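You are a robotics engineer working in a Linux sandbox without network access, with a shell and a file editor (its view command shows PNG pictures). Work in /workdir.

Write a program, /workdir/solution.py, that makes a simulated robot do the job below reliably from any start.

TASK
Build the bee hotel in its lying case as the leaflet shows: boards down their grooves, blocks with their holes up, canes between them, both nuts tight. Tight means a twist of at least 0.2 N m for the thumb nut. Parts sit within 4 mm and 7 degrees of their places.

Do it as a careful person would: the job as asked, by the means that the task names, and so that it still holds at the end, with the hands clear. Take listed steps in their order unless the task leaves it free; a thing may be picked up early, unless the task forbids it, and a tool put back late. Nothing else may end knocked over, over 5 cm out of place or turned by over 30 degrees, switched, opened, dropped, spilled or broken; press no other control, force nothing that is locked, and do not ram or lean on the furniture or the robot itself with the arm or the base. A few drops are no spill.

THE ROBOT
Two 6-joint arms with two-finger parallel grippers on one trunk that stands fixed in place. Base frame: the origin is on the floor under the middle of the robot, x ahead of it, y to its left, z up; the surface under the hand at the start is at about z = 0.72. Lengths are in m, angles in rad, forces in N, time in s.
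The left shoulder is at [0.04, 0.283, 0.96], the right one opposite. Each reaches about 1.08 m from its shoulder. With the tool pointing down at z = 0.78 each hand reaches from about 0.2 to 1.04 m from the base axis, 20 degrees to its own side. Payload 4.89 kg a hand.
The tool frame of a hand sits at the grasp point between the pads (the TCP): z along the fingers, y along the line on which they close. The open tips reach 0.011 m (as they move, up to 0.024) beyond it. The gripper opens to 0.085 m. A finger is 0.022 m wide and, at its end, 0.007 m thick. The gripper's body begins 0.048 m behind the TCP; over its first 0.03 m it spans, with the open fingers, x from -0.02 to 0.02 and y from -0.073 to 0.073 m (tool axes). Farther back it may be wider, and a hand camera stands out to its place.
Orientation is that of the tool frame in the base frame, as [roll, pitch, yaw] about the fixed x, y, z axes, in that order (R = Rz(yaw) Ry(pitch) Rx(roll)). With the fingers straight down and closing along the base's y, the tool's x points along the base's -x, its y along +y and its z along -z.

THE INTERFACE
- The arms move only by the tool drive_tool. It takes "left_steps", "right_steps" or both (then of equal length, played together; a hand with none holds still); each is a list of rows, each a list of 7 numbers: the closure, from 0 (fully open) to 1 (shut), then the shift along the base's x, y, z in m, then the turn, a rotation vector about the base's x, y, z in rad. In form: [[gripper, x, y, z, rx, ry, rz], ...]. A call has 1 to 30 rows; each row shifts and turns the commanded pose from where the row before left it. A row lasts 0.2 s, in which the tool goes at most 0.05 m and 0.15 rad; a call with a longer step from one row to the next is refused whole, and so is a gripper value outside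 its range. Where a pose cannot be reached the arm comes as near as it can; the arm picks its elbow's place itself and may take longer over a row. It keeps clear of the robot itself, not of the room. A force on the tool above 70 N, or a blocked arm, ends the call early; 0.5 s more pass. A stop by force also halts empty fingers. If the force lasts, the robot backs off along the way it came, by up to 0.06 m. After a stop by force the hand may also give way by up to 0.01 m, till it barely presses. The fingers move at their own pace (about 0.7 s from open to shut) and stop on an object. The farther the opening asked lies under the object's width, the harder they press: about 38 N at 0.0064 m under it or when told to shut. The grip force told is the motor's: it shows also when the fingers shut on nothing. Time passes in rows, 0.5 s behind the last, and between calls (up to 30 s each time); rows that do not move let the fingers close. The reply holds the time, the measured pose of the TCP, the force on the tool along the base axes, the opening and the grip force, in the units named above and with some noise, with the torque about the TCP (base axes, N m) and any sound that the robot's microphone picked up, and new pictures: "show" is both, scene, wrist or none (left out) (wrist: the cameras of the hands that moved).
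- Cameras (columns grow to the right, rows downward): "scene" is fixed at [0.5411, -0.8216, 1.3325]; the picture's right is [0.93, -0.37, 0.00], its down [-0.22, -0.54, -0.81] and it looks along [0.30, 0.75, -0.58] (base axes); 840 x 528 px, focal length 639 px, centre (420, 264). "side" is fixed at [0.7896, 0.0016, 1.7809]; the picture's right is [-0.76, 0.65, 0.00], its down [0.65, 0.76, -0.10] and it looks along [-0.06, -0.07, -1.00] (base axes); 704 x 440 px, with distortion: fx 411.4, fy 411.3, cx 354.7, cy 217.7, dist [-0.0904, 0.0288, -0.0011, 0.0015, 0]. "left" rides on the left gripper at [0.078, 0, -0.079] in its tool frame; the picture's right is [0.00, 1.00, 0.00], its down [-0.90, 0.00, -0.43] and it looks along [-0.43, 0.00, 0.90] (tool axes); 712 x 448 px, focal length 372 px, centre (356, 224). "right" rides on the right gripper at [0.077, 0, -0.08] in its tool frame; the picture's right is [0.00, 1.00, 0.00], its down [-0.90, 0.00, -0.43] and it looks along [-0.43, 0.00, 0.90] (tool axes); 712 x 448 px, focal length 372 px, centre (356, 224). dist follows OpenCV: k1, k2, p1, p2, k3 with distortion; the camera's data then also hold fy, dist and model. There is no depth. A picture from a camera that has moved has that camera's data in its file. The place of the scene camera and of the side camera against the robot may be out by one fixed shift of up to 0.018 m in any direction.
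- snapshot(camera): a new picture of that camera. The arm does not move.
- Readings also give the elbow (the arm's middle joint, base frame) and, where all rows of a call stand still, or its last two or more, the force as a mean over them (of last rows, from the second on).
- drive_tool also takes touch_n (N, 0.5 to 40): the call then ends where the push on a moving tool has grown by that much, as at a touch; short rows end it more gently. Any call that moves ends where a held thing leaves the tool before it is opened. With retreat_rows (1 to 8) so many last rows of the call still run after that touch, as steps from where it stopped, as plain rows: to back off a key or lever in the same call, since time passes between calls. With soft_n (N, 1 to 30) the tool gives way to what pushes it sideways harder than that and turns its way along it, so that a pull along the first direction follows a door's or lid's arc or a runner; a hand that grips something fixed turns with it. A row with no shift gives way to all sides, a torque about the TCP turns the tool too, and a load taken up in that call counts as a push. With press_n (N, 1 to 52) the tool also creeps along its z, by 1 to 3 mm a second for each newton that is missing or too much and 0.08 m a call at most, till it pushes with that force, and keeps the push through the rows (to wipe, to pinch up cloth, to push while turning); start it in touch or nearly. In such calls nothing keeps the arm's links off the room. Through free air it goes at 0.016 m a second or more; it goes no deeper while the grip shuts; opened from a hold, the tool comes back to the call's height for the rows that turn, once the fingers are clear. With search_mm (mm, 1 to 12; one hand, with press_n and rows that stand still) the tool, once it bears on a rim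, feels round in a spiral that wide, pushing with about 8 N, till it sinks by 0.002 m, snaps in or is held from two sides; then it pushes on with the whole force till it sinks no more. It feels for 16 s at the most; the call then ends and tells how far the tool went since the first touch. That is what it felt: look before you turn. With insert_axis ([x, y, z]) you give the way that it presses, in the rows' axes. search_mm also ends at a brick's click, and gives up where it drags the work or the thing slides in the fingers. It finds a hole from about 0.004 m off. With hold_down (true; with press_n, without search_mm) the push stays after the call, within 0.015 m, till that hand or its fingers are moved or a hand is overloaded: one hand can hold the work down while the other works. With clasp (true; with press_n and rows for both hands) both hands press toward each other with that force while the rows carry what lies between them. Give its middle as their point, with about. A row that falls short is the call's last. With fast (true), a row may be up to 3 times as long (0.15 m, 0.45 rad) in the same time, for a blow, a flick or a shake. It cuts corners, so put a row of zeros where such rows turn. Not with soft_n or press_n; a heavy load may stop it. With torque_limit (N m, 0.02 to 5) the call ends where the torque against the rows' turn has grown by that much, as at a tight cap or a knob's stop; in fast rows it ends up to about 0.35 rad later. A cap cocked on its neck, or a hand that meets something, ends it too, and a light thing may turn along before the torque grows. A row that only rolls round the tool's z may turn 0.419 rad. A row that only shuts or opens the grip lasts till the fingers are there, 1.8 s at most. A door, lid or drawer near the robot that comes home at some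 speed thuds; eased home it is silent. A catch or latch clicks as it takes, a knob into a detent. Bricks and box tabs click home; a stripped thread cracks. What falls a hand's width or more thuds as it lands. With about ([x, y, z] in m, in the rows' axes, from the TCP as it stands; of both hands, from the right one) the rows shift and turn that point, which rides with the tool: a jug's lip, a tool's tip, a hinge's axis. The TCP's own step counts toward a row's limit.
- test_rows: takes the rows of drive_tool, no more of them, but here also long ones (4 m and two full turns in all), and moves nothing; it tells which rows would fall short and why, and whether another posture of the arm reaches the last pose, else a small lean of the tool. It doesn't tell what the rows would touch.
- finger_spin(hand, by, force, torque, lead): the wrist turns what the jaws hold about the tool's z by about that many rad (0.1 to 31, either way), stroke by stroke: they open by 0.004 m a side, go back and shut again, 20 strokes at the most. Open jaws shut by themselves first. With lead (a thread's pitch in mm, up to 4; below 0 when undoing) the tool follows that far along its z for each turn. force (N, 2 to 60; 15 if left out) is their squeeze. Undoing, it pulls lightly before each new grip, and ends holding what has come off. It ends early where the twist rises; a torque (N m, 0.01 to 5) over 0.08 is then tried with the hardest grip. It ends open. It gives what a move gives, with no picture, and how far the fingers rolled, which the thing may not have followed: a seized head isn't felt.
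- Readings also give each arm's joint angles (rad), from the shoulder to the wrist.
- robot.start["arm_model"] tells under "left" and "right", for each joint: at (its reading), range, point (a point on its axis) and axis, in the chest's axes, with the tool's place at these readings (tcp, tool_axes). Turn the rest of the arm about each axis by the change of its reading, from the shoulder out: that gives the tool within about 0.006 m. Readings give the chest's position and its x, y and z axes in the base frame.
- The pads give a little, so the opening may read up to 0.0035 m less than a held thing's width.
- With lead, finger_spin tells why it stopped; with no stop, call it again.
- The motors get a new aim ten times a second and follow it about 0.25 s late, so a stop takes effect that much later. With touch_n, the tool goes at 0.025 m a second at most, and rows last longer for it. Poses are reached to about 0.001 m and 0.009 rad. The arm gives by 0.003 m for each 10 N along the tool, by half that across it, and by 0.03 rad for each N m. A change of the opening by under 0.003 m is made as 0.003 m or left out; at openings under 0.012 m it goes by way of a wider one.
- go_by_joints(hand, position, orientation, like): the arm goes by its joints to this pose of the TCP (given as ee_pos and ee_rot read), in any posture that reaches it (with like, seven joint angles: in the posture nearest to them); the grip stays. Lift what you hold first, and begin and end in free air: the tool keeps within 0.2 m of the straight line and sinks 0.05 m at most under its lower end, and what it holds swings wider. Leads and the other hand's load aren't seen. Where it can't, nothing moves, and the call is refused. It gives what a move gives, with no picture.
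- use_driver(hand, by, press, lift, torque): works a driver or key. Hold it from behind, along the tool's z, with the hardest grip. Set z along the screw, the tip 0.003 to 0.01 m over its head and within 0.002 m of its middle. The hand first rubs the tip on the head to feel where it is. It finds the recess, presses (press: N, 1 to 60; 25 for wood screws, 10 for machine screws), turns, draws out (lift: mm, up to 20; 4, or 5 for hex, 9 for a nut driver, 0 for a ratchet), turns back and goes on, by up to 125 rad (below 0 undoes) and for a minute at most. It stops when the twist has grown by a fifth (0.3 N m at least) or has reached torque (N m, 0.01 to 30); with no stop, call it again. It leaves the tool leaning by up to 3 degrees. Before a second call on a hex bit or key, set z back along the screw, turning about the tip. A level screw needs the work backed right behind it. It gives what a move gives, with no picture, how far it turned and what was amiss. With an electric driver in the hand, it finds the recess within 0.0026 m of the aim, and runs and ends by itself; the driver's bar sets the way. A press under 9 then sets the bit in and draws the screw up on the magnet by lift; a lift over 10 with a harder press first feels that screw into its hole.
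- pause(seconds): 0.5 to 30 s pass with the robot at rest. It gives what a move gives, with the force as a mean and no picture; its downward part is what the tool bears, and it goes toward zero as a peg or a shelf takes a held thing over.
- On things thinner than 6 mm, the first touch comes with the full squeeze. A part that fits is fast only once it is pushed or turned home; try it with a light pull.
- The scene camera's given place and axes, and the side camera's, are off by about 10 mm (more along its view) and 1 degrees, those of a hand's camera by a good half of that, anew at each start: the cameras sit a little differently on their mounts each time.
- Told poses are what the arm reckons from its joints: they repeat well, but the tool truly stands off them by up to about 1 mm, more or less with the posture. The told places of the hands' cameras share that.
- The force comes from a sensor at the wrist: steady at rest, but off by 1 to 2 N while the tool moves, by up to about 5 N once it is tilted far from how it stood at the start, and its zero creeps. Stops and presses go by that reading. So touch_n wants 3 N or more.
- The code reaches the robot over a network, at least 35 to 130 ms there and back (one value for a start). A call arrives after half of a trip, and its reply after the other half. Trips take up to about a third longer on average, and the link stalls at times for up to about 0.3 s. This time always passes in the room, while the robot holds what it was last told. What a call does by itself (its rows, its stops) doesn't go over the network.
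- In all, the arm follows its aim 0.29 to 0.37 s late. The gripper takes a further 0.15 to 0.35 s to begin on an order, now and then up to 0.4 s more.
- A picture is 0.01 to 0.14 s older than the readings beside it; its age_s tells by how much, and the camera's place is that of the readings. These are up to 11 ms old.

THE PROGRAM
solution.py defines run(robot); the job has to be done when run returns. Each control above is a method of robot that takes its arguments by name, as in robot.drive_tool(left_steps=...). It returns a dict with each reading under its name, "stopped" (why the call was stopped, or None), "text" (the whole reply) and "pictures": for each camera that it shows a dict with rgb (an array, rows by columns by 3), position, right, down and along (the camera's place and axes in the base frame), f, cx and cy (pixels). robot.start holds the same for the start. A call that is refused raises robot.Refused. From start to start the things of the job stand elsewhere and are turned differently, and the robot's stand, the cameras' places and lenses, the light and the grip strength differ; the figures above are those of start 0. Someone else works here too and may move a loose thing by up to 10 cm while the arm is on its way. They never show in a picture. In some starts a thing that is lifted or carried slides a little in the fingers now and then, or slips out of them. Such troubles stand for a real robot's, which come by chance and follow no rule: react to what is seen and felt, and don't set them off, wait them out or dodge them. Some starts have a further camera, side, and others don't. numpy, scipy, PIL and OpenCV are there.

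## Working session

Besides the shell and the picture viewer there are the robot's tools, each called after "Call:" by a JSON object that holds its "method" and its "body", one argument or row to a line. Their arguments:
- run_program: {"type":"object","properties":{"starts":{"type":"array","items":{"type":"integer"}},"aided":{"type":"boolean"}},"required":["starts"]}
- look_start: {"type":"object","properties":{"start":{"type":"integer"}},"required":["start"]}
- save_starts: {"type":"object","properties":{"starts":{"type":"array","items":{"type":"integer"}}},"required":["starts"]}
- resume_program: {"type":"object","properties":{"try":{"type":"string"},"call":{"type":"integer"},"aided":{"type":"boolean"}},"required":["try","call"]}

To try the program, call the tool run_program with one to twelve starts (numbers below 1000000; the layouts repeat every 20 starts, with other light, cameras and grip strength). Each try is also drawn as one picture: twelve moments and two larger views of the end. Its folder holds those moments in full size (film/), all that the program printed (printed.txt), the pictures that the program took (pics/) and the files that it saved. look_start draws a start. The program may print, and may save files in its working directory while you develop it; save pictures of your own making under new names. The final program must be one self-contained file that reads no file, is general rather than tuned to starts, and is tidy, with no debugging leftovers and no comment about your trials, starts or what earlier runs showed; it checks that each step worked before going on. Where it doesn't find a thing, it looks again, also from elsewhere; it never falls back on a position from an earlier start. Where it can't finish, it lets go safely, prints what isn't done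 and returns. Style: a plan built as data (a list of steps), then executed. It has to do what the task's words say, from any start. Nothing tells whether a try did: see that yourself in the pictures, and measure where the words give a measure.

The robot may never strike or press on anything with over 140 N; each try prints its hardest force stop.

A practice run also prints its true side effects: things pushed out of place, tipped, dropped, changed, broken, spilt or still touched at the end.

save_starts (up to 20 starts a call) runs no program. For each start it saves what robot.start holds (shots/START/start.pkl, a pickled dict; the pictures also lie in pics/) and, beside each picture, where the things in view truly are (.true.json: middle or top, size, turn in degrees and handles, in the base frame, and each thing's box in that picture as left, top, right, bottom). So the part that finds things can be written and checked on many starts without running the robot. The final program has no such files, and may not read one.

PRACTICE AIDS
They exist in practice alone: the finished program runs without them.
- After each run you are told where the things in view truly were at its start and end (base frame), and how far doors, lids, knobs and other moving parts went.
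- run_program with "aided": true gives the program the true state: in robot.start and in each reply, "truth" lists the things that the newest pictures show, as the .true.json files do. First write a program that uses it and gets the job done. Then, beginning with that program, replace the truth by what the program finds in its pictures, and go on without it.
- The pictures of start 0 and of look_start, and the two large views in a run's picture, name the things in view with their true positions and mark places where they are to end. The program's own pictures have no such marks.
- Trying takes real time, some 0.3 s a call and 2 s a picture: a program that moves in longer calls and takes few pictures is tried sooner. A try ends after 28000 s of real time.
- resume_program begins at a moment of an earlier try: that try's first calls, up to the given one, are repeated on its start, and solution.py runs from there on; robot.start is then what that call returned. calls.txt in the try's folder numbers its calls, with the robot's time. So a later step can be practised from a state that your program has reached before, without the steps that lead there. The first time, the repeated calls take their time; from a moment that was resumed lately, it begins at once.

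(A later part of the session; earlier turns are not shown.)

```bash
cd /workdir; ls; ls src dev runs | head -100; wc -l src/*.py dev/*.py
```

```text
__pycache__
dev
pics
runs
shots
solution.py
src
start0
view
dev:
cal.pkl
cal0r.npy
cal6.pkl
common.py
d6.py
lib.py
lib0.py
m1.py
m2.py
m3.py
m4.py
meas.py
mk.sh
src_old
t.py
t1.py
t2.py
t3.py
t4.py
t5.py
t6.py
trace.py
x1.py
x2.py

runs:
002_start0
003_start0
004_start0
004_start1
004_start113
004_start134
004_start155
004_start177
004_start23
004_start44
004_start65
004_start88
005_start23
006_start2
006_start26
006_start5
006_start50
006_start72
006_start99
007_start10
007_start12
007_start3
008_start10
008_start12
008_start3
009_start10
009_start3
010_start10
010_start3

src:
00_head.py
10_shape.py
15_parts.py
20_vision.py
25_match.py
40_arm.py
45_grips.py
50_bench.py
60_build.py
90_plan.py
   63 src/00_head.py
  102 src/10_shape.py
  167 src/15_parts.py
  148 src/20_vision.py
   86 src/25_match.py
  121 src/40_arm.py
   63 src/45_grips.py
  144 src/50_bench.py
  194 src/60_build.py
   45 src/90_plan.py
   39 dev/common.py
   26 dev/d6.py
   44 dev/lib.py
   25 dev/lib0.py
   68 dev/m1.py
   69 dev/m2.py
   72 dev/m3.py
   33 dev/m4.py
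   19 dev/meas.py
   18 dev/t.py
   16 dev/t1.py
   22 dev/t2.py
    6 dev/t3.py
   11 dev/t4.py
    7 dev/t5.py
   12 dev/t6.py
   61 dev/trace.py
   37 dev/x1.py
   38 dev/x2.py
 1756 total
```

```bash
cd /workdir; cat src/00_head.py src/10_shape.py src/15_parts.py
```

```text
"""Builds the bee hotel in its lying case, in the order of the leaflet."""
from collections import namedtuple
from functools import lru_cache

import cv2
import numpy as np
from scipy.spatial.transform import Rotation

MM = 0.001
TABLE = 0.72                      # height of the table top
OPEN = 0.0853                     # widest opening of the fingers
UP = np.array([0.0, 0.0, 1.0])


# ------------------------------------------------------------------------------------------------
# Poses, as 4 x 4 matrices
# ------------------------------------------------------------------------------------------------
def turn(rotation_vector):
    return cv2.Rodrigues(np.asarray(rotation_vector, float))[0]


def frame(rotation=np.eye(3), position=(0, 0, 0)):
    pose = np.eye(4)
    pose[:3, :3], pose[:3, 3] = rotation, position
    return pose


def twist(x):
    return frame(turn(x[3:6]), x[:3])


def flat(x, y, yaw=0.0, z=0.0):
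    return frame(turn([0, 0, yaw]), [x, y, z])


def inverse(pose):
    return frame(pose[:3, :3].T, -pose[:3, :3].T @ pose[:3, 3])


def apply(pose, points):
    return np.asarray(points) @ pose[:3, :3].T + pose[:3, 3]


def shifted(pose, shift):
    return frame(pose[:3, :3], pose[:3, 3] + shift)


def heading(pose):
    return np.arctan2(pose[1, 0], pose[0, 0])


def rotation_between(start, end):
    return Rotation.from_matrix(end[:3, :3] @ start[:3, :3].T).as_rotvec()


def unit(vector):
    return np.asarray(vector, float) / (np.linalg.norm(vector) + 1e-12)


def wrap(angle):
    return (angle + np.pi) % (2 * np.pi) - np.pi


# ------------------------------------------------------------------------------------------------
# Shapes
# ------------------------------------------------------------------------------------------------
class Shape:
    """Convex solids, which hide and block, and the edges that show in a picture. Sizes are in mm."""

    def __init__(self, spacing=2.5):
        self.spacing = spacing
        self.points, self.tangents = np.zeros((2, 0, 3))
        self.solids, self.barrels = [], []

    @property
    def length(self):
        return max(len(self.points), 1)

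    def add(self, points, tangents):
        self.points = np.r_[self.points, np.asarray(points) * MM]
        self.tangents = np.r_[self.tangents, np.broadcast_to(tangents, np.shape(points))]

    def line(self, start, end, count=None):
        start, end = np.array(start, float), np.array(end, float)
        count = count or max(2, round(np.linalg.norm(end - start) / self.spacing))
        self.add(start + (end - start) * np.linspace(0, 1, count + 2)[1:-1, None], unit(end - start))

    def path(self, corners, z, closed=False):
        for start, end in zip(corners, [*corners[1:], corners[0]] if closed else corners[1:]):
            self.line((*start, z), (*end, z))

    def circle(self, x, y, z, radius, count=None):
        angles = np.linspace(0, 2 * np.pi, count or max(8, round(2 * np.pi * radius / self.spacing)), False)
        cos, sin, zero = np.cos(angles), np.sin(angles), 0 * angles
        self.add(np.c_[x + radius * cos, y + radius * sin, z + zero], np.c_[-sin, cos, zero])

    def prism(self, corners, low, high):
        """A solid over a convex polygon, kept as the planes of its faces and as its corners."""
        corners = np.array(corners, float) * MM
        normals = (np.roll(corners, -1, 0) - corners)[:, ::-1] * [1, -1]
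        normals *= np.sign(((corners - corners.mean(0)) * normals).sum(1, keepdims=True))
        normals /= np.linalg.norm(normals, axis=1, keepdims=True)
        self.solids.append((np.r_[np.c_[normals, np.zeros(len(normals))], [UP, -UP]],
                            np.r_[(normals * corners).sum(1), high * MM, -low * MM],
                            np.array([(*corner, z * MM) for corner in corners for z in (low, high)])))

    def box(self, x0, x1, y0, y1, low, high):
        self.prism([(x0, y0), (x1, y0), (x1, y1), (x0, y1)], low, high)

    def cylinder(self, x, y, radius, low, high, flanks=True):
        angles = np.linspace(0, 2 * np.pi, 12, False)
        self.prism(np.c_[x + radius * np.cos(angles), y + radius * np.sin(angles)], low, high)
        if flanks:
            self.barrels.append((np.array([x, y]) * MM, radius * MM, np.arange(low + 3, high - 1, 4.0) * MM))

    def outline(self, eye):
        """All edge points with their directions, the flanks of cylinders as seen from `eye`."""
        points, tangents = [self.points], [self.tangents]
        for axis, radius, heights in self.barrels:
            offset = eye[:2] - axis
            if np.linalg.norm(offset) > 1.5 * radius:
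                for side in (-1, 1):
                    angle = np.arctan2(offset[1], offset[0]) + side * np.arccos(radius / np.linalg.norm(offset))
                    flank = axis + radius * np.array([np.cos(angle), np.sin(angle)])
                    points.append(np.c_[np.tile(flank, (len(heights), 1)), heights])
                    tangents.append(np.tile(UP, (len(heights), 1)))
        return np.concatenate(points), np.concatenate(tangents)

    def hides(self, points, eye):
        hidden = np.zeros(len(points), bool)
        for normals, levels, _ in self.solids:
            outside = points @ normals.T - levels + 0.15 * MM
            rate = (eye - points) @ normals.T
            crossing = -outside / np.where(np.abs(rate) < 1e-9, 1e-9, rate)
            enter = np.where(rate <= -1e-9, crossing, 0).max(1)
            leave = np.where(rate > -1e-9, crossing, 1).min(1)
            hidden |= np.maximum(enter, 0) < leave
        return hidden

    def distance(self, points):
        """About how far each point is outside the shape; below zero inside it."""
        return np.min([(points @ normals.T - levels).max(1) for normals, levels, _ in self.solids], 0)


def rectangle(length, width):
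    return [(x * length / 2, y * width / 2) for x, y in ((-1, -1), (1, -1), (1, 1), (-1, 1))]


def tip_reach(gap):
    """How far the finger tips stand beyond the TCP at this opening."""
    return 0.0238 - 0.0572 + np.sqrt(0.0572 ** 2 - (gap / 2 - 0.006) ** 2)


@lru_cache(None)
def finger_shape(gap):
    """The fingers in the tool frame, a little oversized, for what they hide."""
    shape, half, tip = Shape(), gap / 2 / MM, tip_reach(gap) / MM
    for side in (-1, 1):
        shape.box(-12, 12, side * half, side * (half + 9), tip - 40, tip + 1.5)
        shape.box(-13, 13, side * (half + 3), side * (half + 16), tip - 40, tip - 4)
        shape.box(-17, 17, side * (half + 1), side * (half + 33), tip - 56, tip - 35)
        shape.box(-22, 22, side * (0.8 * half + 2), side * 80, tip - 95, tip - 50)
    return shape


# ------------------------------------------------------------------------------------------------
# The kit. Each shape stands on z = 0; the case has its bottom wall's inner face at y = 0.
# ------------------------------------------------------------------------------------------------
FLOOR, WALL, ROOF, POST, STUD = 8.0, 58.0, 65.0, 50.2, 68.5     # heights in the case, mm
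ROOF_HALF = [(0, 190.2), (115.25, 95.35), (107.75, 86.25), (0, 175.7)]
TIMBER_HOLES = [(x, y) for x in (-15, 0, 15) for y in (-9, 9)]
CLAY_HOLES = [(x, y) for x in (-16.5, -5.5, 5.5, 16.5) for y in (-11, 0, 11)]


def mirrored(corners, side):
    return [(side * x, y) for x, y in corners]


def ring(radius, count=12):
    return [(radius * np.cos(angle), radius * np.sin(angle)) for angle in np.linspace(0, 2 * np.pi, count, False)]


def case_shape():
    shape = Shape()
    shape.path([(-96.9, 90), (-96.9, -11.8), (96.9, -11.8), (96.9, 90)], WALL)
    shape.path([(-25.6, 0), (25.6, 0)], WALL)
    shape.box(-97, 97, -12, -5, 0, WALL)
    shape.box(-25.5, 25.5, -12, 0, 0, WALL)
    shape.prism([(-85, 0), (85, 0), (85, 100), (0, 175), (-85, 100)], 0, FLOOR)
    shape.circle(0, 162.1, POST + 0.2, 6.1)
    shape.cylinder(0, 162, 5.8, 0, POST, False)
    for side in (-1, 1):
        shape.path(mirrored([(25.6, 0), (25.6, -5), (34.4, -5), (34.4, 0), (85, 0), (85, 78.55), (90, 78.55),
                             (90, 91.5), (85, 91.5), (85, 99.6)], side), WALL)
        shape.path(mirrored(ROOF_HALF, side), ROOF)
        shape.prism(mirrored(ROOF_HALF, side), 0, ROOF)
        for x, y in mirrored([(25.6, 0), (34.4, 0), (85, 78.55), (85, 91.5)], side):
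            shape.line((x, y, WALL - 30), (x, y, WALL), 6)
        for x0, x1, y0, y1 in (90, 97, -12, 97), (85, 97, 0, 78.5), (85, 90, 91.5, 99.6), (34.5, 97, -12, 0):
            shape.box(side * x0, side * x1, y0, y1, 0, WALL)
        shape.circle(side * 42, 110.05, POST + 0.2, 7)
        shape.circle(side * 42, 110.05, STUD, 2.1)
        shape.cylinder(side * 42, 110, 6.5, 0, POST, False)
        shape.cylinder(side * 42, 110, 2.3, POST, STUD - 0.5, False)
    return shape


def board_shape(length, thickness, grooves=()):
    shape, corners = Shape(), rectangle(length, thickness)
    near = -thickness / 2
    notches = [corner for x in grooves for corner in
               ((x - 4.45, near), (x - 4.45, near + 5), (x + 4.45, near + 5), (x + 4.45, near))]
    shape.path([corners[0], *notches, *corners[1:]], 49.8, True)
    for side in (-1, 1):
        shape.line((side * length / 2, near, 49.8), (side * length / 2, -near, 49.8), round(length / 7))
        shape.line((side * length / 2, near, 0), (side * length / 2, -near, 0), 5)
    for start, end in zip(notches, notches[1:]):
        if abs(start[0] - end[0]) < 10:
            shape.line((*start, 49.8), (*end, 49.8), 6)
    for x, y in [*corners, *(corner for corner in notches if corner[1] == near)]:
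        shape.line((x, y, 15), (x, y, 49), 8)
    shape.box(-length / 2, length / 2, near + 5, -near, 0, 49.8)
    ends = [corners[0][0], *(x for x, y in notches if y == near), corners[1][0]]
    for x0, x1 in zip(ends[::2], ends[1::2]):
        shape.box(x0, x1, near, -near, 0, 49.8)
    return shape


def rack_shape():
    """The rack, in the frame of the shelf that stands in it."""
    shape = Shape()
    shape.box(-105, 105, -61, 14, -5, 15)
    return shape


def block_shape(holes, radius):
    shape = Shape()
    shape.path(rectangle(49.5, 38.2), 63.4, True)
    shape.path(rectangle(48.8, 37.4), 0, True)
    for x, y in rectangle(49.0, 37.6):
        shape.line((x, y, 2), (x, y, 62), 14)
    for x, y in holes:
        shape.circle(x, y, 64.2, radius)
    shape.prism(rectangle(49.0, 37.6), 0, 63.5)
    return shape


def cane_shape():
    shape = Shape(2.0)
    shape.circle(0, 0, 66.2, 7.7)
    shape.circle(0, 0, 65.5, 12.0)
    shape.circle(0, 0, 0, 12.0)
    shape.cylinder(0, 0, 12.2, 0, 65.5)
    return shape


def gable_shape():
    shape, corners = Shape(), [(0, 61.2), (81.1, -5.9), (81.1, -16.6), (-81.1, -16.6), (-81.1, -5.9)]
    lug = [(14, -6), (14, 7.8), (-14, 7.8), (-14, -6)]
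    shape.path(corners, 8.2, True)
    shape.path([(3.75, 14.2), (3.75, 43.8), (-3.75, 43.8), (-3.75, 14.2)], 8.2, True)
    shape.path(lug, 25.7, True)
    for side in (-1, 1):
        shape.circle(side * 42, 0, 8.2, 3.5, 16)
    shape.prism(corners, 0, 8)
    shape.prism(lug, 8, 25.6)
    return shape


def nut_shape():
    shape = Shape(2.0)
    shape.circle(0, 0, 23, 13)
    shape.circle(0, 0, 11.6, 13)
    shape.circle(0, 0, 0, 8.4)
    shape.cylinder(0, 0, 13, 11.6, 23)
    shape.cylinder(0, 0, 8.4, 0, 11.6, False)
    return shape


class Kind:
    """A kind of thing. Its upper face, at `level`, has `tone` at the points `face` and is dark at `holes`.

    `period` is the turn after which it looks the same (0 if it is round), `foot` how high it stands.
    """

    def __init__(self, name, shape, level, tone, face, holes=(), period=2 * np.pi, foot=0.0):
        self.name, self.shape, self.period = name, shape, period
        self.level, self.foot, self.tone = level * MM, foot * MM, np.array(tone)
        self.face, self.holes = (np.array([(x, y, level) for x, y in points]).reshape(-1, 3) * MM
                                 for points in (face, holes))
        corners = np.concatenate([solid[2] for solid in shape.solids])
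        self.height, self.radius = corners[:, 2].max(), np.linalg.norm(corners[:, :2], axis=1).max()

    def likeness(self, tones):
        spread = np.array([0.07, 0.11, 0.35]) + 0.2 * np.abs(self.tone)
        return np.exp(-0.5 * (((tones - self.tone) / spread) ** 2).sum(-1))


CASE = Kind("case", case_shape(), ROOF, (-0.44, 0.0, -0.28),
            [(side * 111.5 * k, 183 - 92 * k) for side in (-1, 1) for k in np.linspace(0.05, 0.95, 16)])
SHELF = Kind("shelf", board_shape(177.6, 11.9, (-30, 30)), 49.8, (0.05, 0.1, 0.0),
             [(x, 2) for x in range(-84, 85, 8)], foot=5)
DIVIDER = Kind("divider", board_shape(87.5, 8.0), 49.8, (0.05, 0.1, 0.0),
               [(x, 0) for x in range(-40, 41, 5)], period=np.pi, foot=5)
TIMBER = Kind("timber block", block_shape(TIMBER_HOLES, 3.6), 63.8, (-0.02, 0.0, 0.1),
              [(x, y) for x in (-21, -7.5, 7.5, 21) for y in (-14, 0, 14)], TIMBER_HOLES, np.pi)
CLAY = Kind("clay block", block_shape(CLAY_HOLES, 2.7), 63.8, (0.48, 0.03, -0.4),
            [(x, y) for x in (-21, -11, 0, 11, 21) for y in (-5.5, 5.5)], CLAY_HOLES, np.pi)
CANE = Kind("cane", cane_shape(), 66, (-0.03, 0.13, 0.05), ring(10), ring(3, 6), 0)
GABLE = Kind("gable", gable_shape(), 8.2, (0.0, 0.52, -0.1),
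             [(side * x, y) for side in (-1, 1) for x, y in ((65, -8), (52, 6), (28, -10), (28, 20), (12, 38))],
             [(0, y) for y in (24, 29, 34)])
NUT = Kind("nut", nut_shape(), 23.3, (0.05, 0.52, -0.2), ring(8) + ring(3, 4), period=0)
RACK = Kind("rack", rack_shape(), 15, (0.0, 0.0, 0.0), [])
COUNTS = {CLAY: 2, TIMBER: 2, CANE: 6, GABLE: 1, NUT: 2, SHELF: 1, DIVIDER: 2}


class Thing:
    """A thing of some kind and where it was last seen."""

    def __init__(self, kind, pose, quality=0.0):
        self.kind, self.pose, self.quality = kind, pose, quality

    @property
    def solid(self):
        return self.kind.shape, self.pose

    @property
    def position(self):
        return self.pose[:3, 3]
```

```bash
cd /workdir; cat src/20_vision.py src/25_match.py
```

```text
# ------------------------------------------------------------------------------------------------
# Pictures and the fitting of shapes to them
# ------------------------------------------------------------------------------------------------
def told_pose(picture):
    u, _, v = np.linalg.svd(np.c_[picture["right"], picture["down"], picture["along"]])
    return frame(u @ v, picture["position"])


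class Camera:
    """What is learnt about a hand camera: how far it sits off its told place, and the table's tone in it."""

    def __init__(self):
        self.mount, self.table_tone, self.to_tool = np.zeros(6), np.zeros(3, np.float32), np.eye(4)


class View:
    """One picture of a hand camera. Its tones are red over green, green over blue and brightness, as logs."""

    def __init__(self, picture, camera, gap):
        self.f = picture["f"]
        self.centre = np.array([picture["cx"], picture["cy"]]) - 0.5
        self.told = told_pose(picture)
        self.camera, self.tool, self.gap = camera, self.told @ camera.to_tool, gap
        red, green, blue = cv2.split(np.log(np.asarray(picture["rgb"], np.float32)[..., :3] + 20))
        self.tones = cv2.GaussianBlur(cv2.merge([red - green, green - blue, (red + green + blue) / 3]), (0, 0), 0.7)

    def pose(self, mount=None):
        return self.told @ twist(self.camera.mount if mount is None else mount)

    def project(self, points, camera=None):
        camera = self.pose() if camera is None else camera
        local = (points - camera[:3, 3]) @ camera[:3, :3]
        return local[..., :2] / np.maximum(local[..., 2:], 1e-3) * self.f + self.centre

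    def on_level(self, pixels, z):
        """Where the rays of these pixels meet the level z."""
        camera = self.pose()
        rays = (np.asarray(pixels, float) - self.centre) / self.f
        rays = rays @ camera[:3, :2].T + camera[:3, 2]
        return camera[:3, 3] + rays * (z - camera[2, 3]) / np.minimum(rays[..., 2:], -1e-3)

    def inside(self, pixels, border=3):
        height, width = self.tones.shape[:2]
        return ((pixels >= border) & (pixels < [width - border, height - border])).all(-1)

    def clear(self):
        """1 where the picture isn't taken up by the fingers, else 0."""
        mask = np.ones(self.tones.shape[:2], np.float32)
        eye = self.pose()
        for _, _, corners in finger_shape(round(self.gap, 3)).solids:
            corners = apply(self.tool, corners)
            if ((corners - eye[:3, 3]) @ eye[:3, 2]).min() > 0.005:
                cv2.fillConvexPoly(mask, cv2.convexHull(self.project(corners).astype(np.int32)), 0)
        return mask

    def sees(self, points, things):
        """Which points are in the picture and hidden neither by the things nor by the fingers."""
        eye = self.pose()[:3, 3]
        seen = self.inside(self.project(points))
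        for shape, pose in [*things, (finger_shape(round(self.gap, 3)), self.tool)]:
            if seen.any():
                back = inverse(pose)
                seen[seen] = ~shape.hides(apply(back, points[seen]), apply(back, eye))
        return seen

    def tones_at(self, pixels):
        """The tones at these pixels, against that of the table."""
        return sample(self.tones, pixels) - self.camera.table_tone


def sample(image, pixels):
    flat = pixels.reshape(-1, pixels.shape[-2], 2).astype(np.float32)
    values = cv2.remap(image, flat[..., 0], flat[..., 1], cv2.INTER_LINEAR, borderMode=cv2.BORDER_REPLICATE)
    return values.reshape(pixels.shape[:-1] + image.shape[2:])


class Edges:
    """The edges found in a picture near those that a shape would show at a pose."""

    def __init__(self, view, shape, pose, others, reach):
        points, tangents = shape.outline(apply(inverse(pose), view.pose()[:3, 3]))
        world = apply(pose, points)
        seen = view.sees(world, [(shape, pose), *others])
        self.view, self.points, self.share = view, points[seen], seen.sum() / shape.length
        pixels = view.project(world[seen])
        along = view.project(world[seen] + 1e-4 * tangents[seen] @ pose[:3, :3].T) - pixels
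        along /= np.linalg.norm(along, axis=1, keepdims=True) + 1e-9
        self.normals = along[:, ::-1] * [1, -1]
        self.strength, self.offsets, self.targets = np.zeros((3, len(pixels)))
        if not len(pixels):
            return
        steps = np.arange(-reach - 1, reach + 1.01, 0.5)
        across = pixels[:, None] + steps[:, None] * self.normals[:, None]
        profile = sum(sample(view.tones, across + k * along[:, None]) for k in (-1.2, 0, 1.2)) / 3
        slope = np.linalg.norm(profile[:, 2:] - profile[:, :-2], axis=2)
        before, middle, after = slope[:, :-2], slope[:, 1:-1], slope[:, 2:]
        peaks = np.where((middle >= before) & (middle > after), middle, 0)
        best = (np.sqrt(peaks) * np.exp(-0.5 * (steps[2:-2] / reach) ** 2)).argmax(1)
        at = np.arange(len(best)), best
        shift = 0.25 * (before[at] - after[at]) / np.minimum(before[at] - 2 * middle[at] + after[at], -1e-6)
        self.offsets = steps[2:-2][best] + np.clip(shift, -0.25, 0.25)
        self.targets = (pixels * self.normals).sum(1) + self.offsets
        self.strength = np.clip((peaks[at] - 0.009) / 0.035, 0, 1)

    def misfit(self, pose, mount=None):
        pixels = self.view.project(apply(pose, self.points), self.view.pose(mount))
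        return (pixels * self.normals).sum(1) - self.targets

    def support(self):
        """The share of the visible outline that lies on an edge of the picture."""
        if len(self.points) < 12:
            return 0.0
        return float(np.mean(self.strength * np.exp(-0.5 * (self.offsets / 1.0) ** 2)))


def robust_solve(misfit, x, weights, spread, scale):
    """Least squares that disregards outliers; `spread` is how far each unknown may be from zero."""
    x, spread = np.array(x, float), np.asarray(spread, float)
    for _ in range(3):
        residual = misfit(x)
        jacobian = np.stack([(misfit(x + 1e-5 * e) - residual) / 1e-5 for e in np.eye(len(x))], 1)
        weighted = jacobian.T * weights / (1 + (residual / scale) ** 2) ** 2
        normal = weighted @ jacobian + np.diag(spread ** -2.0)
        x -= np.linalg.solve(normal, weighted @ residual + x / spread ** 2)
    return x


def on_table(pose, x):
    """A pose shifted by x[0], x[1] and turned about the vertical by x[2]."""
    return frame(turn([0, 0, x[2]]) @ pose[:3, :3], pose[:3, 3] + [x[0], x[1], 0])


def fit(shape, pose, views, others=(), reaches=(6, 4, 2.5, 1.5), vary=on_table, spread=(0.02, 0.02, 0.5)):
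    """Moves a shape onto the edges of the pictures. Returns its pose, its support and the share seen."""
    x = np.zeros(len(spread))
    for reach in reaches:
        found = [Edges(view, shape, vary(pose, x), others, reach) for view in views]
        weights = np.concatenate([edges.strength for edges in found])
        if len(weights) < 12:
            return pose, 0.0, 0.0
        x = robust_solve(lambda y: np.concatenate([edges.misfit(vary(pose, y)) for edges in found]),
                         x, weights, spread, 0.6 * reach)
    found = [Edges(view, shape, vary(pose, x), others, 2) for view in views]
    shares = np.array([edges.share for edges in found])
    support = np.dot([edges.support() for edges in found], shares) / max(shares.sum(), 1e-6)
    return vary(pose, x), support, shares.max()


def darkness(tones):
    return np.clip((-tones[..., 2] - 0.4) / 0.4, 0, 1)


class TopView:
    """A picture redrawn as seen from above at one height, with the direction of its edges."""

    def __init__(self, view, z, step, centre=None, radius=0.0):
        height, width = view.tones.shape[:2]
        corners = view.on_level([(0, 0), (width, 0), (0, height), (width, height)], z)[:, :2]
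        if centre is None:
            centre, radius = view.pose()[:2, 3], 0.42
        low = np.maximum(corners.min(0), np.array(centre[:2]) - radius)
        high = np.maximum(np.minimum(corners.max(0), np.array(centre[:2]) + radius), low + 4 * step)
        self.origin, self.step = low, step
        xs, ys = np.meshgrid(np.arange(low[0], high[0], step), np.arange(low[1], high[1], step))
        pixels = view.project(np.dstack([xs, ys, np.full_like(xs, z)]))
        self.valid = (view.inside(pixels) * sample(view.clear(), pixels)).astype(np.float32)
        self.tones = view.tones_at(pixels)
        smooth = cv2.GaussianBlur(self.tones, (0, 0), 0.6)
        dx, dy = (cv2.Sobel(smooth, cv2.CV_32F, k, 1 - k) / 8 for k in (1, 0))
        cos, sin = (dx * dx - dy * dy).sum(2), 2 * (dx * dy).sum(2)
        power = np.hypot(cos, sin) + 1e-9
        weight = np.clip((np.sqrt(power) - 0.007) / 0.03, 0, 1) * self.valid / power
        self.edges = [cos * weight, sin * weight]

    def mean_at(self, image, points, weights=1.0):
        """For each cell, the mean of the image over a pattern of points laid around that cell."""
        cells = np.round(points[:, :2] / self.step).astype(int)
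        low = np.minimum(cells.min(0), 0)
        kernel = np.zeros((np.maximum(cells.max(0), 0) - low + 1)[::-1], np.float32)
        np.add.at(kernel, tuple((cells - low).T[::-1]), weights / len(points))
        return cv2.filter2D(image, -1, kernel, anchor=tuple(map(int, -low)), borderType=cv2.BORDER_CONSTANT)

    def matches(self, kind, yaws, least):
        """Peaks (score, x, y, yaw) where the outline of a kind's top meets edges, with the right tones inside."""
        top = np.abs(kind.shape.points[:, 2] - kind.level) < 1 * MM
        points, tangents = kind.shape.points[top], kind.shape.tangents[top]
        likeness = (kind.likeness(self.tones) * self.valid).astype(np.float32)
        dark = darkness(self.tones) * self.valid
        if likeness.sum() * self.step ** 2 < 1e-4:
            return []
        best, best_yaw = np.zeros((2,) + likeness.shape, np.float32)
        for yaw in yaws:
            spin = turn([0, 0, yaw]).T
            normal = 2 * (np.arctan2(tangents[:, 1], tangents[:, 0]) + yaw) + np.pi
            score = (self.mean_at(self.edges[0], points @ spin, np.cos(normal))
                     + self.mean_at(self.edges[1], points @ spin, np.sin(normal)))
            score *= self.mean_at(likeness, kind.face @ spin)
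            if len(kind.holes):
                score *= self.mean_at(dark, kind.holes @ spin)
            best_yaw[score > best] = yaw
            best = np.maximum(best, score)
        rows, columns = np.nonzero((best > least) & (best >= cv2.dilate(best, np.ones((9, 9)))))
        return sorted(((best[r, c], *(self.origin + np.array([c, r]) * self.step), best_yaw[r, c])
                       for r, c in zip(rows, columns)), reverse=True)


def tone_match(kind, pose, view, others=()):
    """How well the picture has the tones of a kind's upper face at a pose, from 0 to 1."""
    match = 1.0
    for points, test in (kind.face, kind.likeness), (kind.holes, darkness):
        world = apply(pose, points + 0.5 * MM * UP)
        world = world[view.sees(world, [(kind.shape, pose), *others])]
        if len(world):
            match *= test(view.tones_at(view.project(world))).mean()
    return match


def judge(kind, pose, views, others=(), **options):
    """Fits a thing to the pictures, starting at a pose. Its quality tells how sure it is that it is there."""
    pose, support, share = fit(kind.shape, pose, views, others, **options)
    tones = max(tone_match(kind, pose, view, others) for view in views)
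    return Thing(kind, pose, support * min(1.0, tones / 0.5) * min(1.0, share / 0.4))


def spot(kind, view, centre=None, radius=0.0, others=()):
    """The things of a kind that a picture seems to show, the surest first."""
    step = 0.0016 if kind.radius < 0.06 else 0.0026
    top = TopView(view, TABLE + kind.foot + kind.level, step, centre, radius + kind.radius)
    yaws = np.arange(0, kind.period, 1.8 * step / kind.radius) if kind.period else [0.0]
    found = [judge(kind, flat(x, y, yaw, TABLE + kind.foot), [view], others)
             for _, x, y, yaw in top.matches(kind, yaws, 0.08)[:10]]
    return sorted(found, key=lambda thing: -thing.quality)
```

```bash
cd /workdir; cat src/40_arm.py src/45_grips.py src/50_bench.py
```

```text
# ------------------------------------------------------------------------------------------------
# The arms
# ------------------------------------------------------------------------------------------------
FINGERS_DOWN = np.diag([-1.0, 1.0, -1.0])     # the tool's axes with the camera toward the robot


def tool_pose(position, yaw=0.0, lean=(0, 0, 0)):
    return frame(turn(lean) @ turn([0, 0, yaw]) @ FINGERS_DOWN, position)


def lean_and_yaw(tool):
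    axis = np.cross(-UP, tool[:3, 2])
    lean = unit(axis) * np.arctan2(np.linalg.norm(axis), -tool[2, 2])
    return lean, heading(turn(-lean) @ tool[:3, :3] @ FINGERS_DOWN)


class Arm:
    """One arm with its hand and camera. `aim` is the commanded pose of the tool, `pose` the measured one."""

    LINKS = (0.425, 0.3922)       # upper arm and forearm
    WRIST = (0.1333, 0.0997, 0.2422)   # sideways, outward and along the tool
    ROLL_LIMIT = 2.98

    def __init__(self, robot, name):
        self.robot, self.name = robot, name
        self.side = 1 if name == "left" else -1
        self.root = np.array(robot.start["chest position"]) + robot.start["arm_model"][name]["point"][0]
        self.camera = Camera()
        self.opening = OPEN
        self.read(robot.start)
        self.aim = self.pose
        self.camera.to_tool = inverse(told_pose(robot.start["pictures"][name])) @ self.pose

    def read(self, reply):
        self.pose = frame(Rotation.from_euler("xyz", reply[self.name + "_ee_rot"]).as_matrix(),
                          reply[self.name + "_ee_pos"])
        self.gap = reply[self.name + "_finger_gap"]
        self.squeeze = reply[self.name + "_grip_force"]
        self.force = np.array(reply[self.name + "_force"])
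        self.torque = np.array(reply[self.name + "_wrist_torque"])
        self.stopped = reply["stopped"]
        self.text = reply["text"]

    def posture(self, tool):
        """For a pose of the tool: the reach left over, the last joint's angle and the forearm's end."""
        sideways, outward, along = self.WRIST
        wrist = tool[:3, 3] - along * tool[:3, 2] - self.root
        bearing = np.arctan2(wrist[1], wrist[0]) + self.side * np.arcsin(
            min(1.0, sideways / np.hypot(wrist[0], wrist[1])))
        left = np.array([-np.sin(bearing), np.cos(bearing), 0.0])
        out = unit(np.cross(tool[:3, 2], left))
        end = wrist - outward * out + self.side * sideways * left
        roll = np.arctan2(np.cross(-out, tool[:3, 0]) @ -tool[:3, 2], -out @ tool[:3, 0])
        return sum(self.LINKS) - np.linalg.norm(end), roll, end + self.root

    def reaches(self, tool):
        spare, roll, _ = self.posture(tool)
        return spare > 0.006 and abs(roll) < self.ROLL_LIMIT

    def within_reach(self, tool):
        """The pose, drawn back toward the shoulder as far as the reach calls for."""
        spare, _, end = self.posture(tool)
        return shifted(tool, unit((end - self.root) * [1, 1, 0]) * 1.1 * min(0.0, spare - 0.007))

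    def between(self, start, end, step, turn_step):
        """Poses from start to end; the hand rolls the way that its last joint allows."""
        (lean0, yaw0), (lean1, yaw1) = lean_and_yaw(start), lean_and_yaw(end)
        roll = self.posture(end)[1] - self.posture(start)[1]
        spin = roll + wrap(yaw1 - yaw0 - roll)
        count = int(np.ceil(max(np.linalg.norm(end[:3, 3] - start[:3, 3]) / step,
                                (abs(spin) + np.linalg.norm(lean1 - lean0)) / turn_step, 1e-3)))
        return [tool_pose(start[:3, 3] + k * (end[:3, 3] - start[:3, 3]), yaw0 + k * spin,
                          lean0 + k * (lean1 - lean0)) for k in np.linspace(0, 1, count + 1)[1:]]

    def drive(self, poses, **options):
        """Takes the tool through these poses, one a row. Returns whether it went all the way."""
        closure = float(np.clip(1 - self.opening / OPEN, 0, 1))
        for first in range(0, len(poses), 30):
            way = [self.aim, *poses[first:first + 30]]
            rows = [[closure, *map(float, b[:3, 3] - a[:3, 3]), *map(float, rotation_between(a, b))]
                    for a, b in zip(way, way[1:])]
            self.read(self.robot.drive_tool(**{self.name + "_steps": rows}, **options))
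            self.aim = way[-1]
            if self.stopped and "row's line" in self.stopped:
                self.aim = self.nearest_on(way)
            elif self.stopped or "short" in self.text or "press_n" in options:
                self.aim = self.pose
            if self.stopped or "short" in self.text:
                return False
        return True

    def nearest_on(self, way):
        fine = [pose for a, b in zip(way, way[1:]) for pose in self.between(a, b, 0.0001, 0.01)]
        return min(fine, key=lambda pose: np.linalg.norm(pose[:3, 3] - self.pose[:3, 3]))

    def move(self, *targets, step=0.04, rest=0, **options):
        poses = [self.aim]
        for target in targets:
            poses += self.between(poses[-1], target, step, 0.145)
        return self.drive(poses[1:] + [poses[-1]] * rest, **options)

    def set_fingers(self, opening):
        self.opening = opening
        self.drive([self.aim])

    def look(self):
        view = View(self.robot.snapshot(camera=self.name)["pictures"][self.name], self.camera, self.gap)
        self.pose = view.tool
        return view

    def viewpoint(self, point, yaw, height, offset=(0.02, 0.0)):
        """A pose from which the camera sees the point, leaning as far as the reach calls for."""
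        upright = tool_pose(point, yaw) @ frame(position=(-offset[0], -offset[1], -height))
        axis = unit(np.cross(-UP, np.array(point) - self.root))
        for angle in np.arange(0, 0.7, 0.03):
            pose = frame(turn(angle * axis), point) @ frame(position=-np.array(point)) @ upright
            if self.posture(pose)[0] > 0.012:
                break
        return pose


# ------------------------------------------------------------------------------------------------
# Grips
# ------------------------------------------------------------------------------------------------
Grip = namedtuple("Grip", "hold width lean cost")     # hold: the tool's pose in the frame of the part


def make_grip(tips, yaw, lean, width, cost=0.0):
    """The fingers' tips at a point of the part, the tool leaning about the line on which they close."""
    lean, width = np.radians(lean), width * MM
    hold = (flat(tips[0] * MM, tips[1] * MM, yaw, tips[2] * MM) @ frame(turn([0, lean, 0]) @ FINGERS_DOWN)
            @ frame(position=(0, 0, -tip_reach(width))))
    return Grip(hold, width, abs(lean), 4 * abs(lean) + cost)


def board_grips(thickness, offsets):
    """Grips at some offsets toward the camera's side, the first being that from which it sees the board best."""
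    return [make_grip((-x * np.cos(yaw), 0, 28 - abs(lean) / 8), yaw, lean, thickness, abs(x - offsets[0]) / 30)
            for x in offsets for yaw in (0, np.pi) for lean in range(-35, 36, 5)]


SMALL_LEANS = (0, -8, 8, -16, 16, -24, 24, -32, 32)
BLOCK_GRIPS = [make_grip((0, 0, 52 - abs(lean) / 3), yaw, lean, width)
               for yaw, width in ((np.pi / 2, 49), (0, 37.6)) for lean in SMALL_LEANS]
GRIPS = {
    SHELF: board_grips(12, (20, 45, 60, 0, -20, -45)),
    DIVIDER: board_grips(8, (-6, -16, 6, 18)),
    TIMBER: BLOCK_GRIPS,
    CLAY: BLOCK_GRIPS,
    CANE: [make_grip((0, 0, 56 - abs(lean) / 3), 0, lean, 24.5) for lean in SMALL_LEANS],
    GABLE: [make_grip((0, 0.9, 11 + abs(lean) / 6), yaw, lean, width)
            for yaw, width in ((0, 13.8), (np.pi, 13.8), (np.pi / 2, 28), (-np.pi / 2, 28)) for lean in SMALL_LEANS],
    NUT: [make_grip((0, 0, 16 - abs(lean) / 5), 0, lean, 26) for lean in SMALL_LEANS],
}


@lru_cache(None)
def hand_points(gap):
    """Points on the outside of the fingers, the gripper's body and its cameras, in the tool frame."""
    half, tip = gap / 2 / MM, tip_reach(gap) / MM
    rows = [(11, half, tip), (11, half + 3.5, tip), (11, half + 7, tip), (11, half + 10, tip - 3),
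            (11, half + 13, tip - 6), (11, half + 13, tip - 18), (11, half + 14, tip - 30),
            (14, half + 27, tip - 42), (17, half + 33, tip - 56), (20, 15, -48), (20, 45, -48), (20, 70, -62),
            (40, 40, -90), (40, 0, -90)]
    points = [(x, side * y, z) for width, y, z in rows for x in np.linspace(-width, width, 5) for side in (-1, 1)]
    points += [(x, y, z) for x, z in ((65, -80), (84, -72), (104, -82), (-58, -80)) for y in (-22, 0, 22)]
    return np.array(points) * MM


def clearance(tool, gap, things):
    """How far the hand stays from the table and from the things."""
    points = apply(tool, hand_points(round(gap, 4)))
    least = 5 * (points[:, 2].min() - TABLE)
    for thing in things:
        if np.linalg.norm(thing.position - tool[:3, 3]) < thing.kind.radius + 0.17:
            least = min(least, thing.kind.shape.distance(apply(inverse(thing.pose), points)).min())
    return least


def alike(kind, pose):
    """The poses at which a thing of this kind takes up the same room as at this one."""
    return [pose @ flat(0, 0, yaw) for yaw in np.arange(0, 6.28, kind.period or np.pi / 12)]


# ------------------------------------------------------------------------------------------------
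# What is known about the table
# ------------------------------------------------------------------------------------------------
SURE = 0.62                       # the quality from which a thing counts as seen


def freely(pose, x):
    return pose @ twist(x)


def overlap(a, b):
    """Whether two things would stand in each other's place."""
    points = apply(inverse(b.pose) @ a.pose, a.kind.face)
    points[:, 2] = 4 * MM
    return b.kind.shape.distance(points).min() < 1 * MM


def sight_case(case, view, rises):
    """The case's edges in a picture of a camera that may sit too high or too low by one of `rises`, or None."""
    top = TopView(view, TABLE + CASE.level, 0.002, case[:3, 3], 0.26)
    found = top.matches(CASE, heading(case) + np.radians(np.arange(-6, 7, 1.5)), 0.1)
    tries = []
    for pose in [case, *(flat(x, y, yaw, TABLE) for _, x, y, yaw in found[:1])]:
        ray = apply(pose, [0, 0.183, CASE.level]) - view.pose()[:3, 3]
        tries += [fit(CASE.shape, shifted(pose, ray * rise / ray[2]), [view], (), (6, 4, 2.5), freely, [0.01] * 6)
                  for rise in rises]
    pose, support, share = fit(CASE.shape, max(tries, key=lambda result: result[1])[0], [view], (),
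                               (3, 2, 1.5), freely, [0.01] * 3 + [0.03] * 3)
    return Edges(view, CASE.shape, pose, (), 1.5) if support > 0.72 and share > 0.3 else None


def calibrate(camera, case, views):
    """Finds how the camera sits on its mount from pictures of the case. Returns the case's pose and the support."""
    def adjusted(sightings, scales):
        x = np.r_[camera.mount, 0, 0, 0]
        for scale in scales:
            x = robust_solve(lambda y: np.concatenate([e.misfit(on_table(case, y[6:]), y[:6]) for e in sightings]), x,
                             np.concatenate([e.strength for e in sightings]), [0.01] * 5 + [0.02] * 3 + [0.1], scale)
        camera.mount = x[:6]
        return on_table(case, x[6:])

    sighted = {}
    for view in views * 2:
        if view not in sighted:
            edges = sight_case(case, view, [0] if sighted else np.linspace(-0.027, 0.027, 19))
            if edges is not None:
                sighted[view] = edges
                case = adjusted(sighted.values(), (100, 10, 2))
    if len(sighted) < 4:
        return case, 0.0
    for reach in 3, 2, 1.5:
        sightings = [Edges(view, CASE.shape, case, (), reach) for view in views]
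        case = adjusted(sightings, [0.6 * reach])
    return case, sorted(edges.support() for edges in sightings)[1]


def table_tone(views):
    points = np.array([(x, y, TABLE) for x in np.arange(0.48, 0.85, 0.01) for y in np.arange(-0.55, 0.33, 0.01)])
    pixels = [view.project(points) for view in views]
    return np.median(np.concatenate([sample(view.tones, p[view.inside(p)]) for view, p in zip(views, pixels)]), 0)


def table_side(views, side):
    """How far out the table's top is seen to go on the left (side 1) or on the right (side -1)."""
    xs = np.arange(0.5, 0.95, 0.01)
    for y in np.arange(0.3, 0.8, 0.005):
        points, likeness = np.c_[xs, np.full_like(xs, side * y), np.full_like(xs, TABLE)], []
        for view in views:
            pixels = view.project(points[view.sees(points, [])])
            if len(pixels):
                likeness.extend(np.abs(view.tones_at(pixels)[:, :2]).max(1) < 0.09)
        if len(likeness) < 10 or np.mean(likeness) < 0.3:
            break
    return side * y


class Bench:
    """The case, the parts built into it (posed in its frame) and the things that stand about."""

    def __init__(self):
        self.case, self.rack = None, None
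        self.loose, self.built = [], {}
        self.sides = [-0.6, 0.35]

    def contents(self):
        return [Thing(part.kind, self.case.pose @ part.pose) for part in self.built.values()]

    def things(self, *but):
        known = [self.case, self.rack, *self.loose, *self.contents()]
        return [thing for thing in known if thing is not None and thing not in but]

    def solids(self, *but):
        return [thing.solid for thing in self.things(self.rack, *but)]

    def on_table(self, position, margin=0.0):
        return 0.3 + margin < position[0] < 1.12 and self.sides[0] + margin < position[1] < self.sides[1] - margin

    def take_stock(self, kind, views, centre=None, radius=0.0):
        """Notes the things of a kind that the pictures show and that are not known yet. Returns them."""
        missing = COUNTS[kind] - sum(thing.kind is kind for thing in self.things())
        found = [thing for view in views for thing in spot(kind, view, centre, radius, self.solids())]
        new = []
        for thing in sorted(found, key=lambda thing: -thing.quality):
            if (len(new) < missing and thing.quality > SURE and self.on_table(thing.position, -0.03)
                    and not any(overlap(thing, other) for other in self.things(self.rack))):
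                self.loose.append(thing)
                new.append(thing)
        return new

    def find_case(self, views):
        found = [thing for view in views for thing in spot(CASE, view)]
        best = max(found, key=lambda thing: thing.quality, default=None)
        if best is not None and best.quality > 0.4:
            self.case = best
        return self.case is best is not None

    def track_case(self, view, held=()):
        """Brings the case's pose up to date from a close picture. Returns whether it was seen."""
        level = flat(*self.case.position[:2], heading(self.case.pose), TABLE)
        for attempt in range(2):
            others = [*(thing.solid for thing in held), *self.solids(self.case)]
            pose, support, share = fit(CASE.shape, level, [view], others, (8, 5, 3))
            pose, support, share = fit(CASE.shape, pose, [view], others, (3, 2, 1.5), freely,
                                       [0.005] * 2 + [0.0005] * 3 + [0.05])
            if support > SURE and share > 0.15:
                self.case = Thing(CASE, pose, support)
                return True
            found = spot(CASE, view, level[:3, 3], 0.13, [thing.solid for thing in held])
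            if not found:
                break
            level = found[0].pose
        return False

    def track(self, thing, view):
        """Brings a loose thing's pose up to date. One that isn't in its place is forgotten and looked for nearby."""
        pose, support, share = fit(thing.kind.shape, thing.pose, [view], self.solids(thing), (8, 5, 3, 2))
        if support > SURE - 0.07 and share > 0.2:
            thing.pose, thing.quality = pose, support
            return True
        self.loose.remove(thing)
        self.take_stock(thing.kind, [view], thing.position, 0.14)
        return False
```

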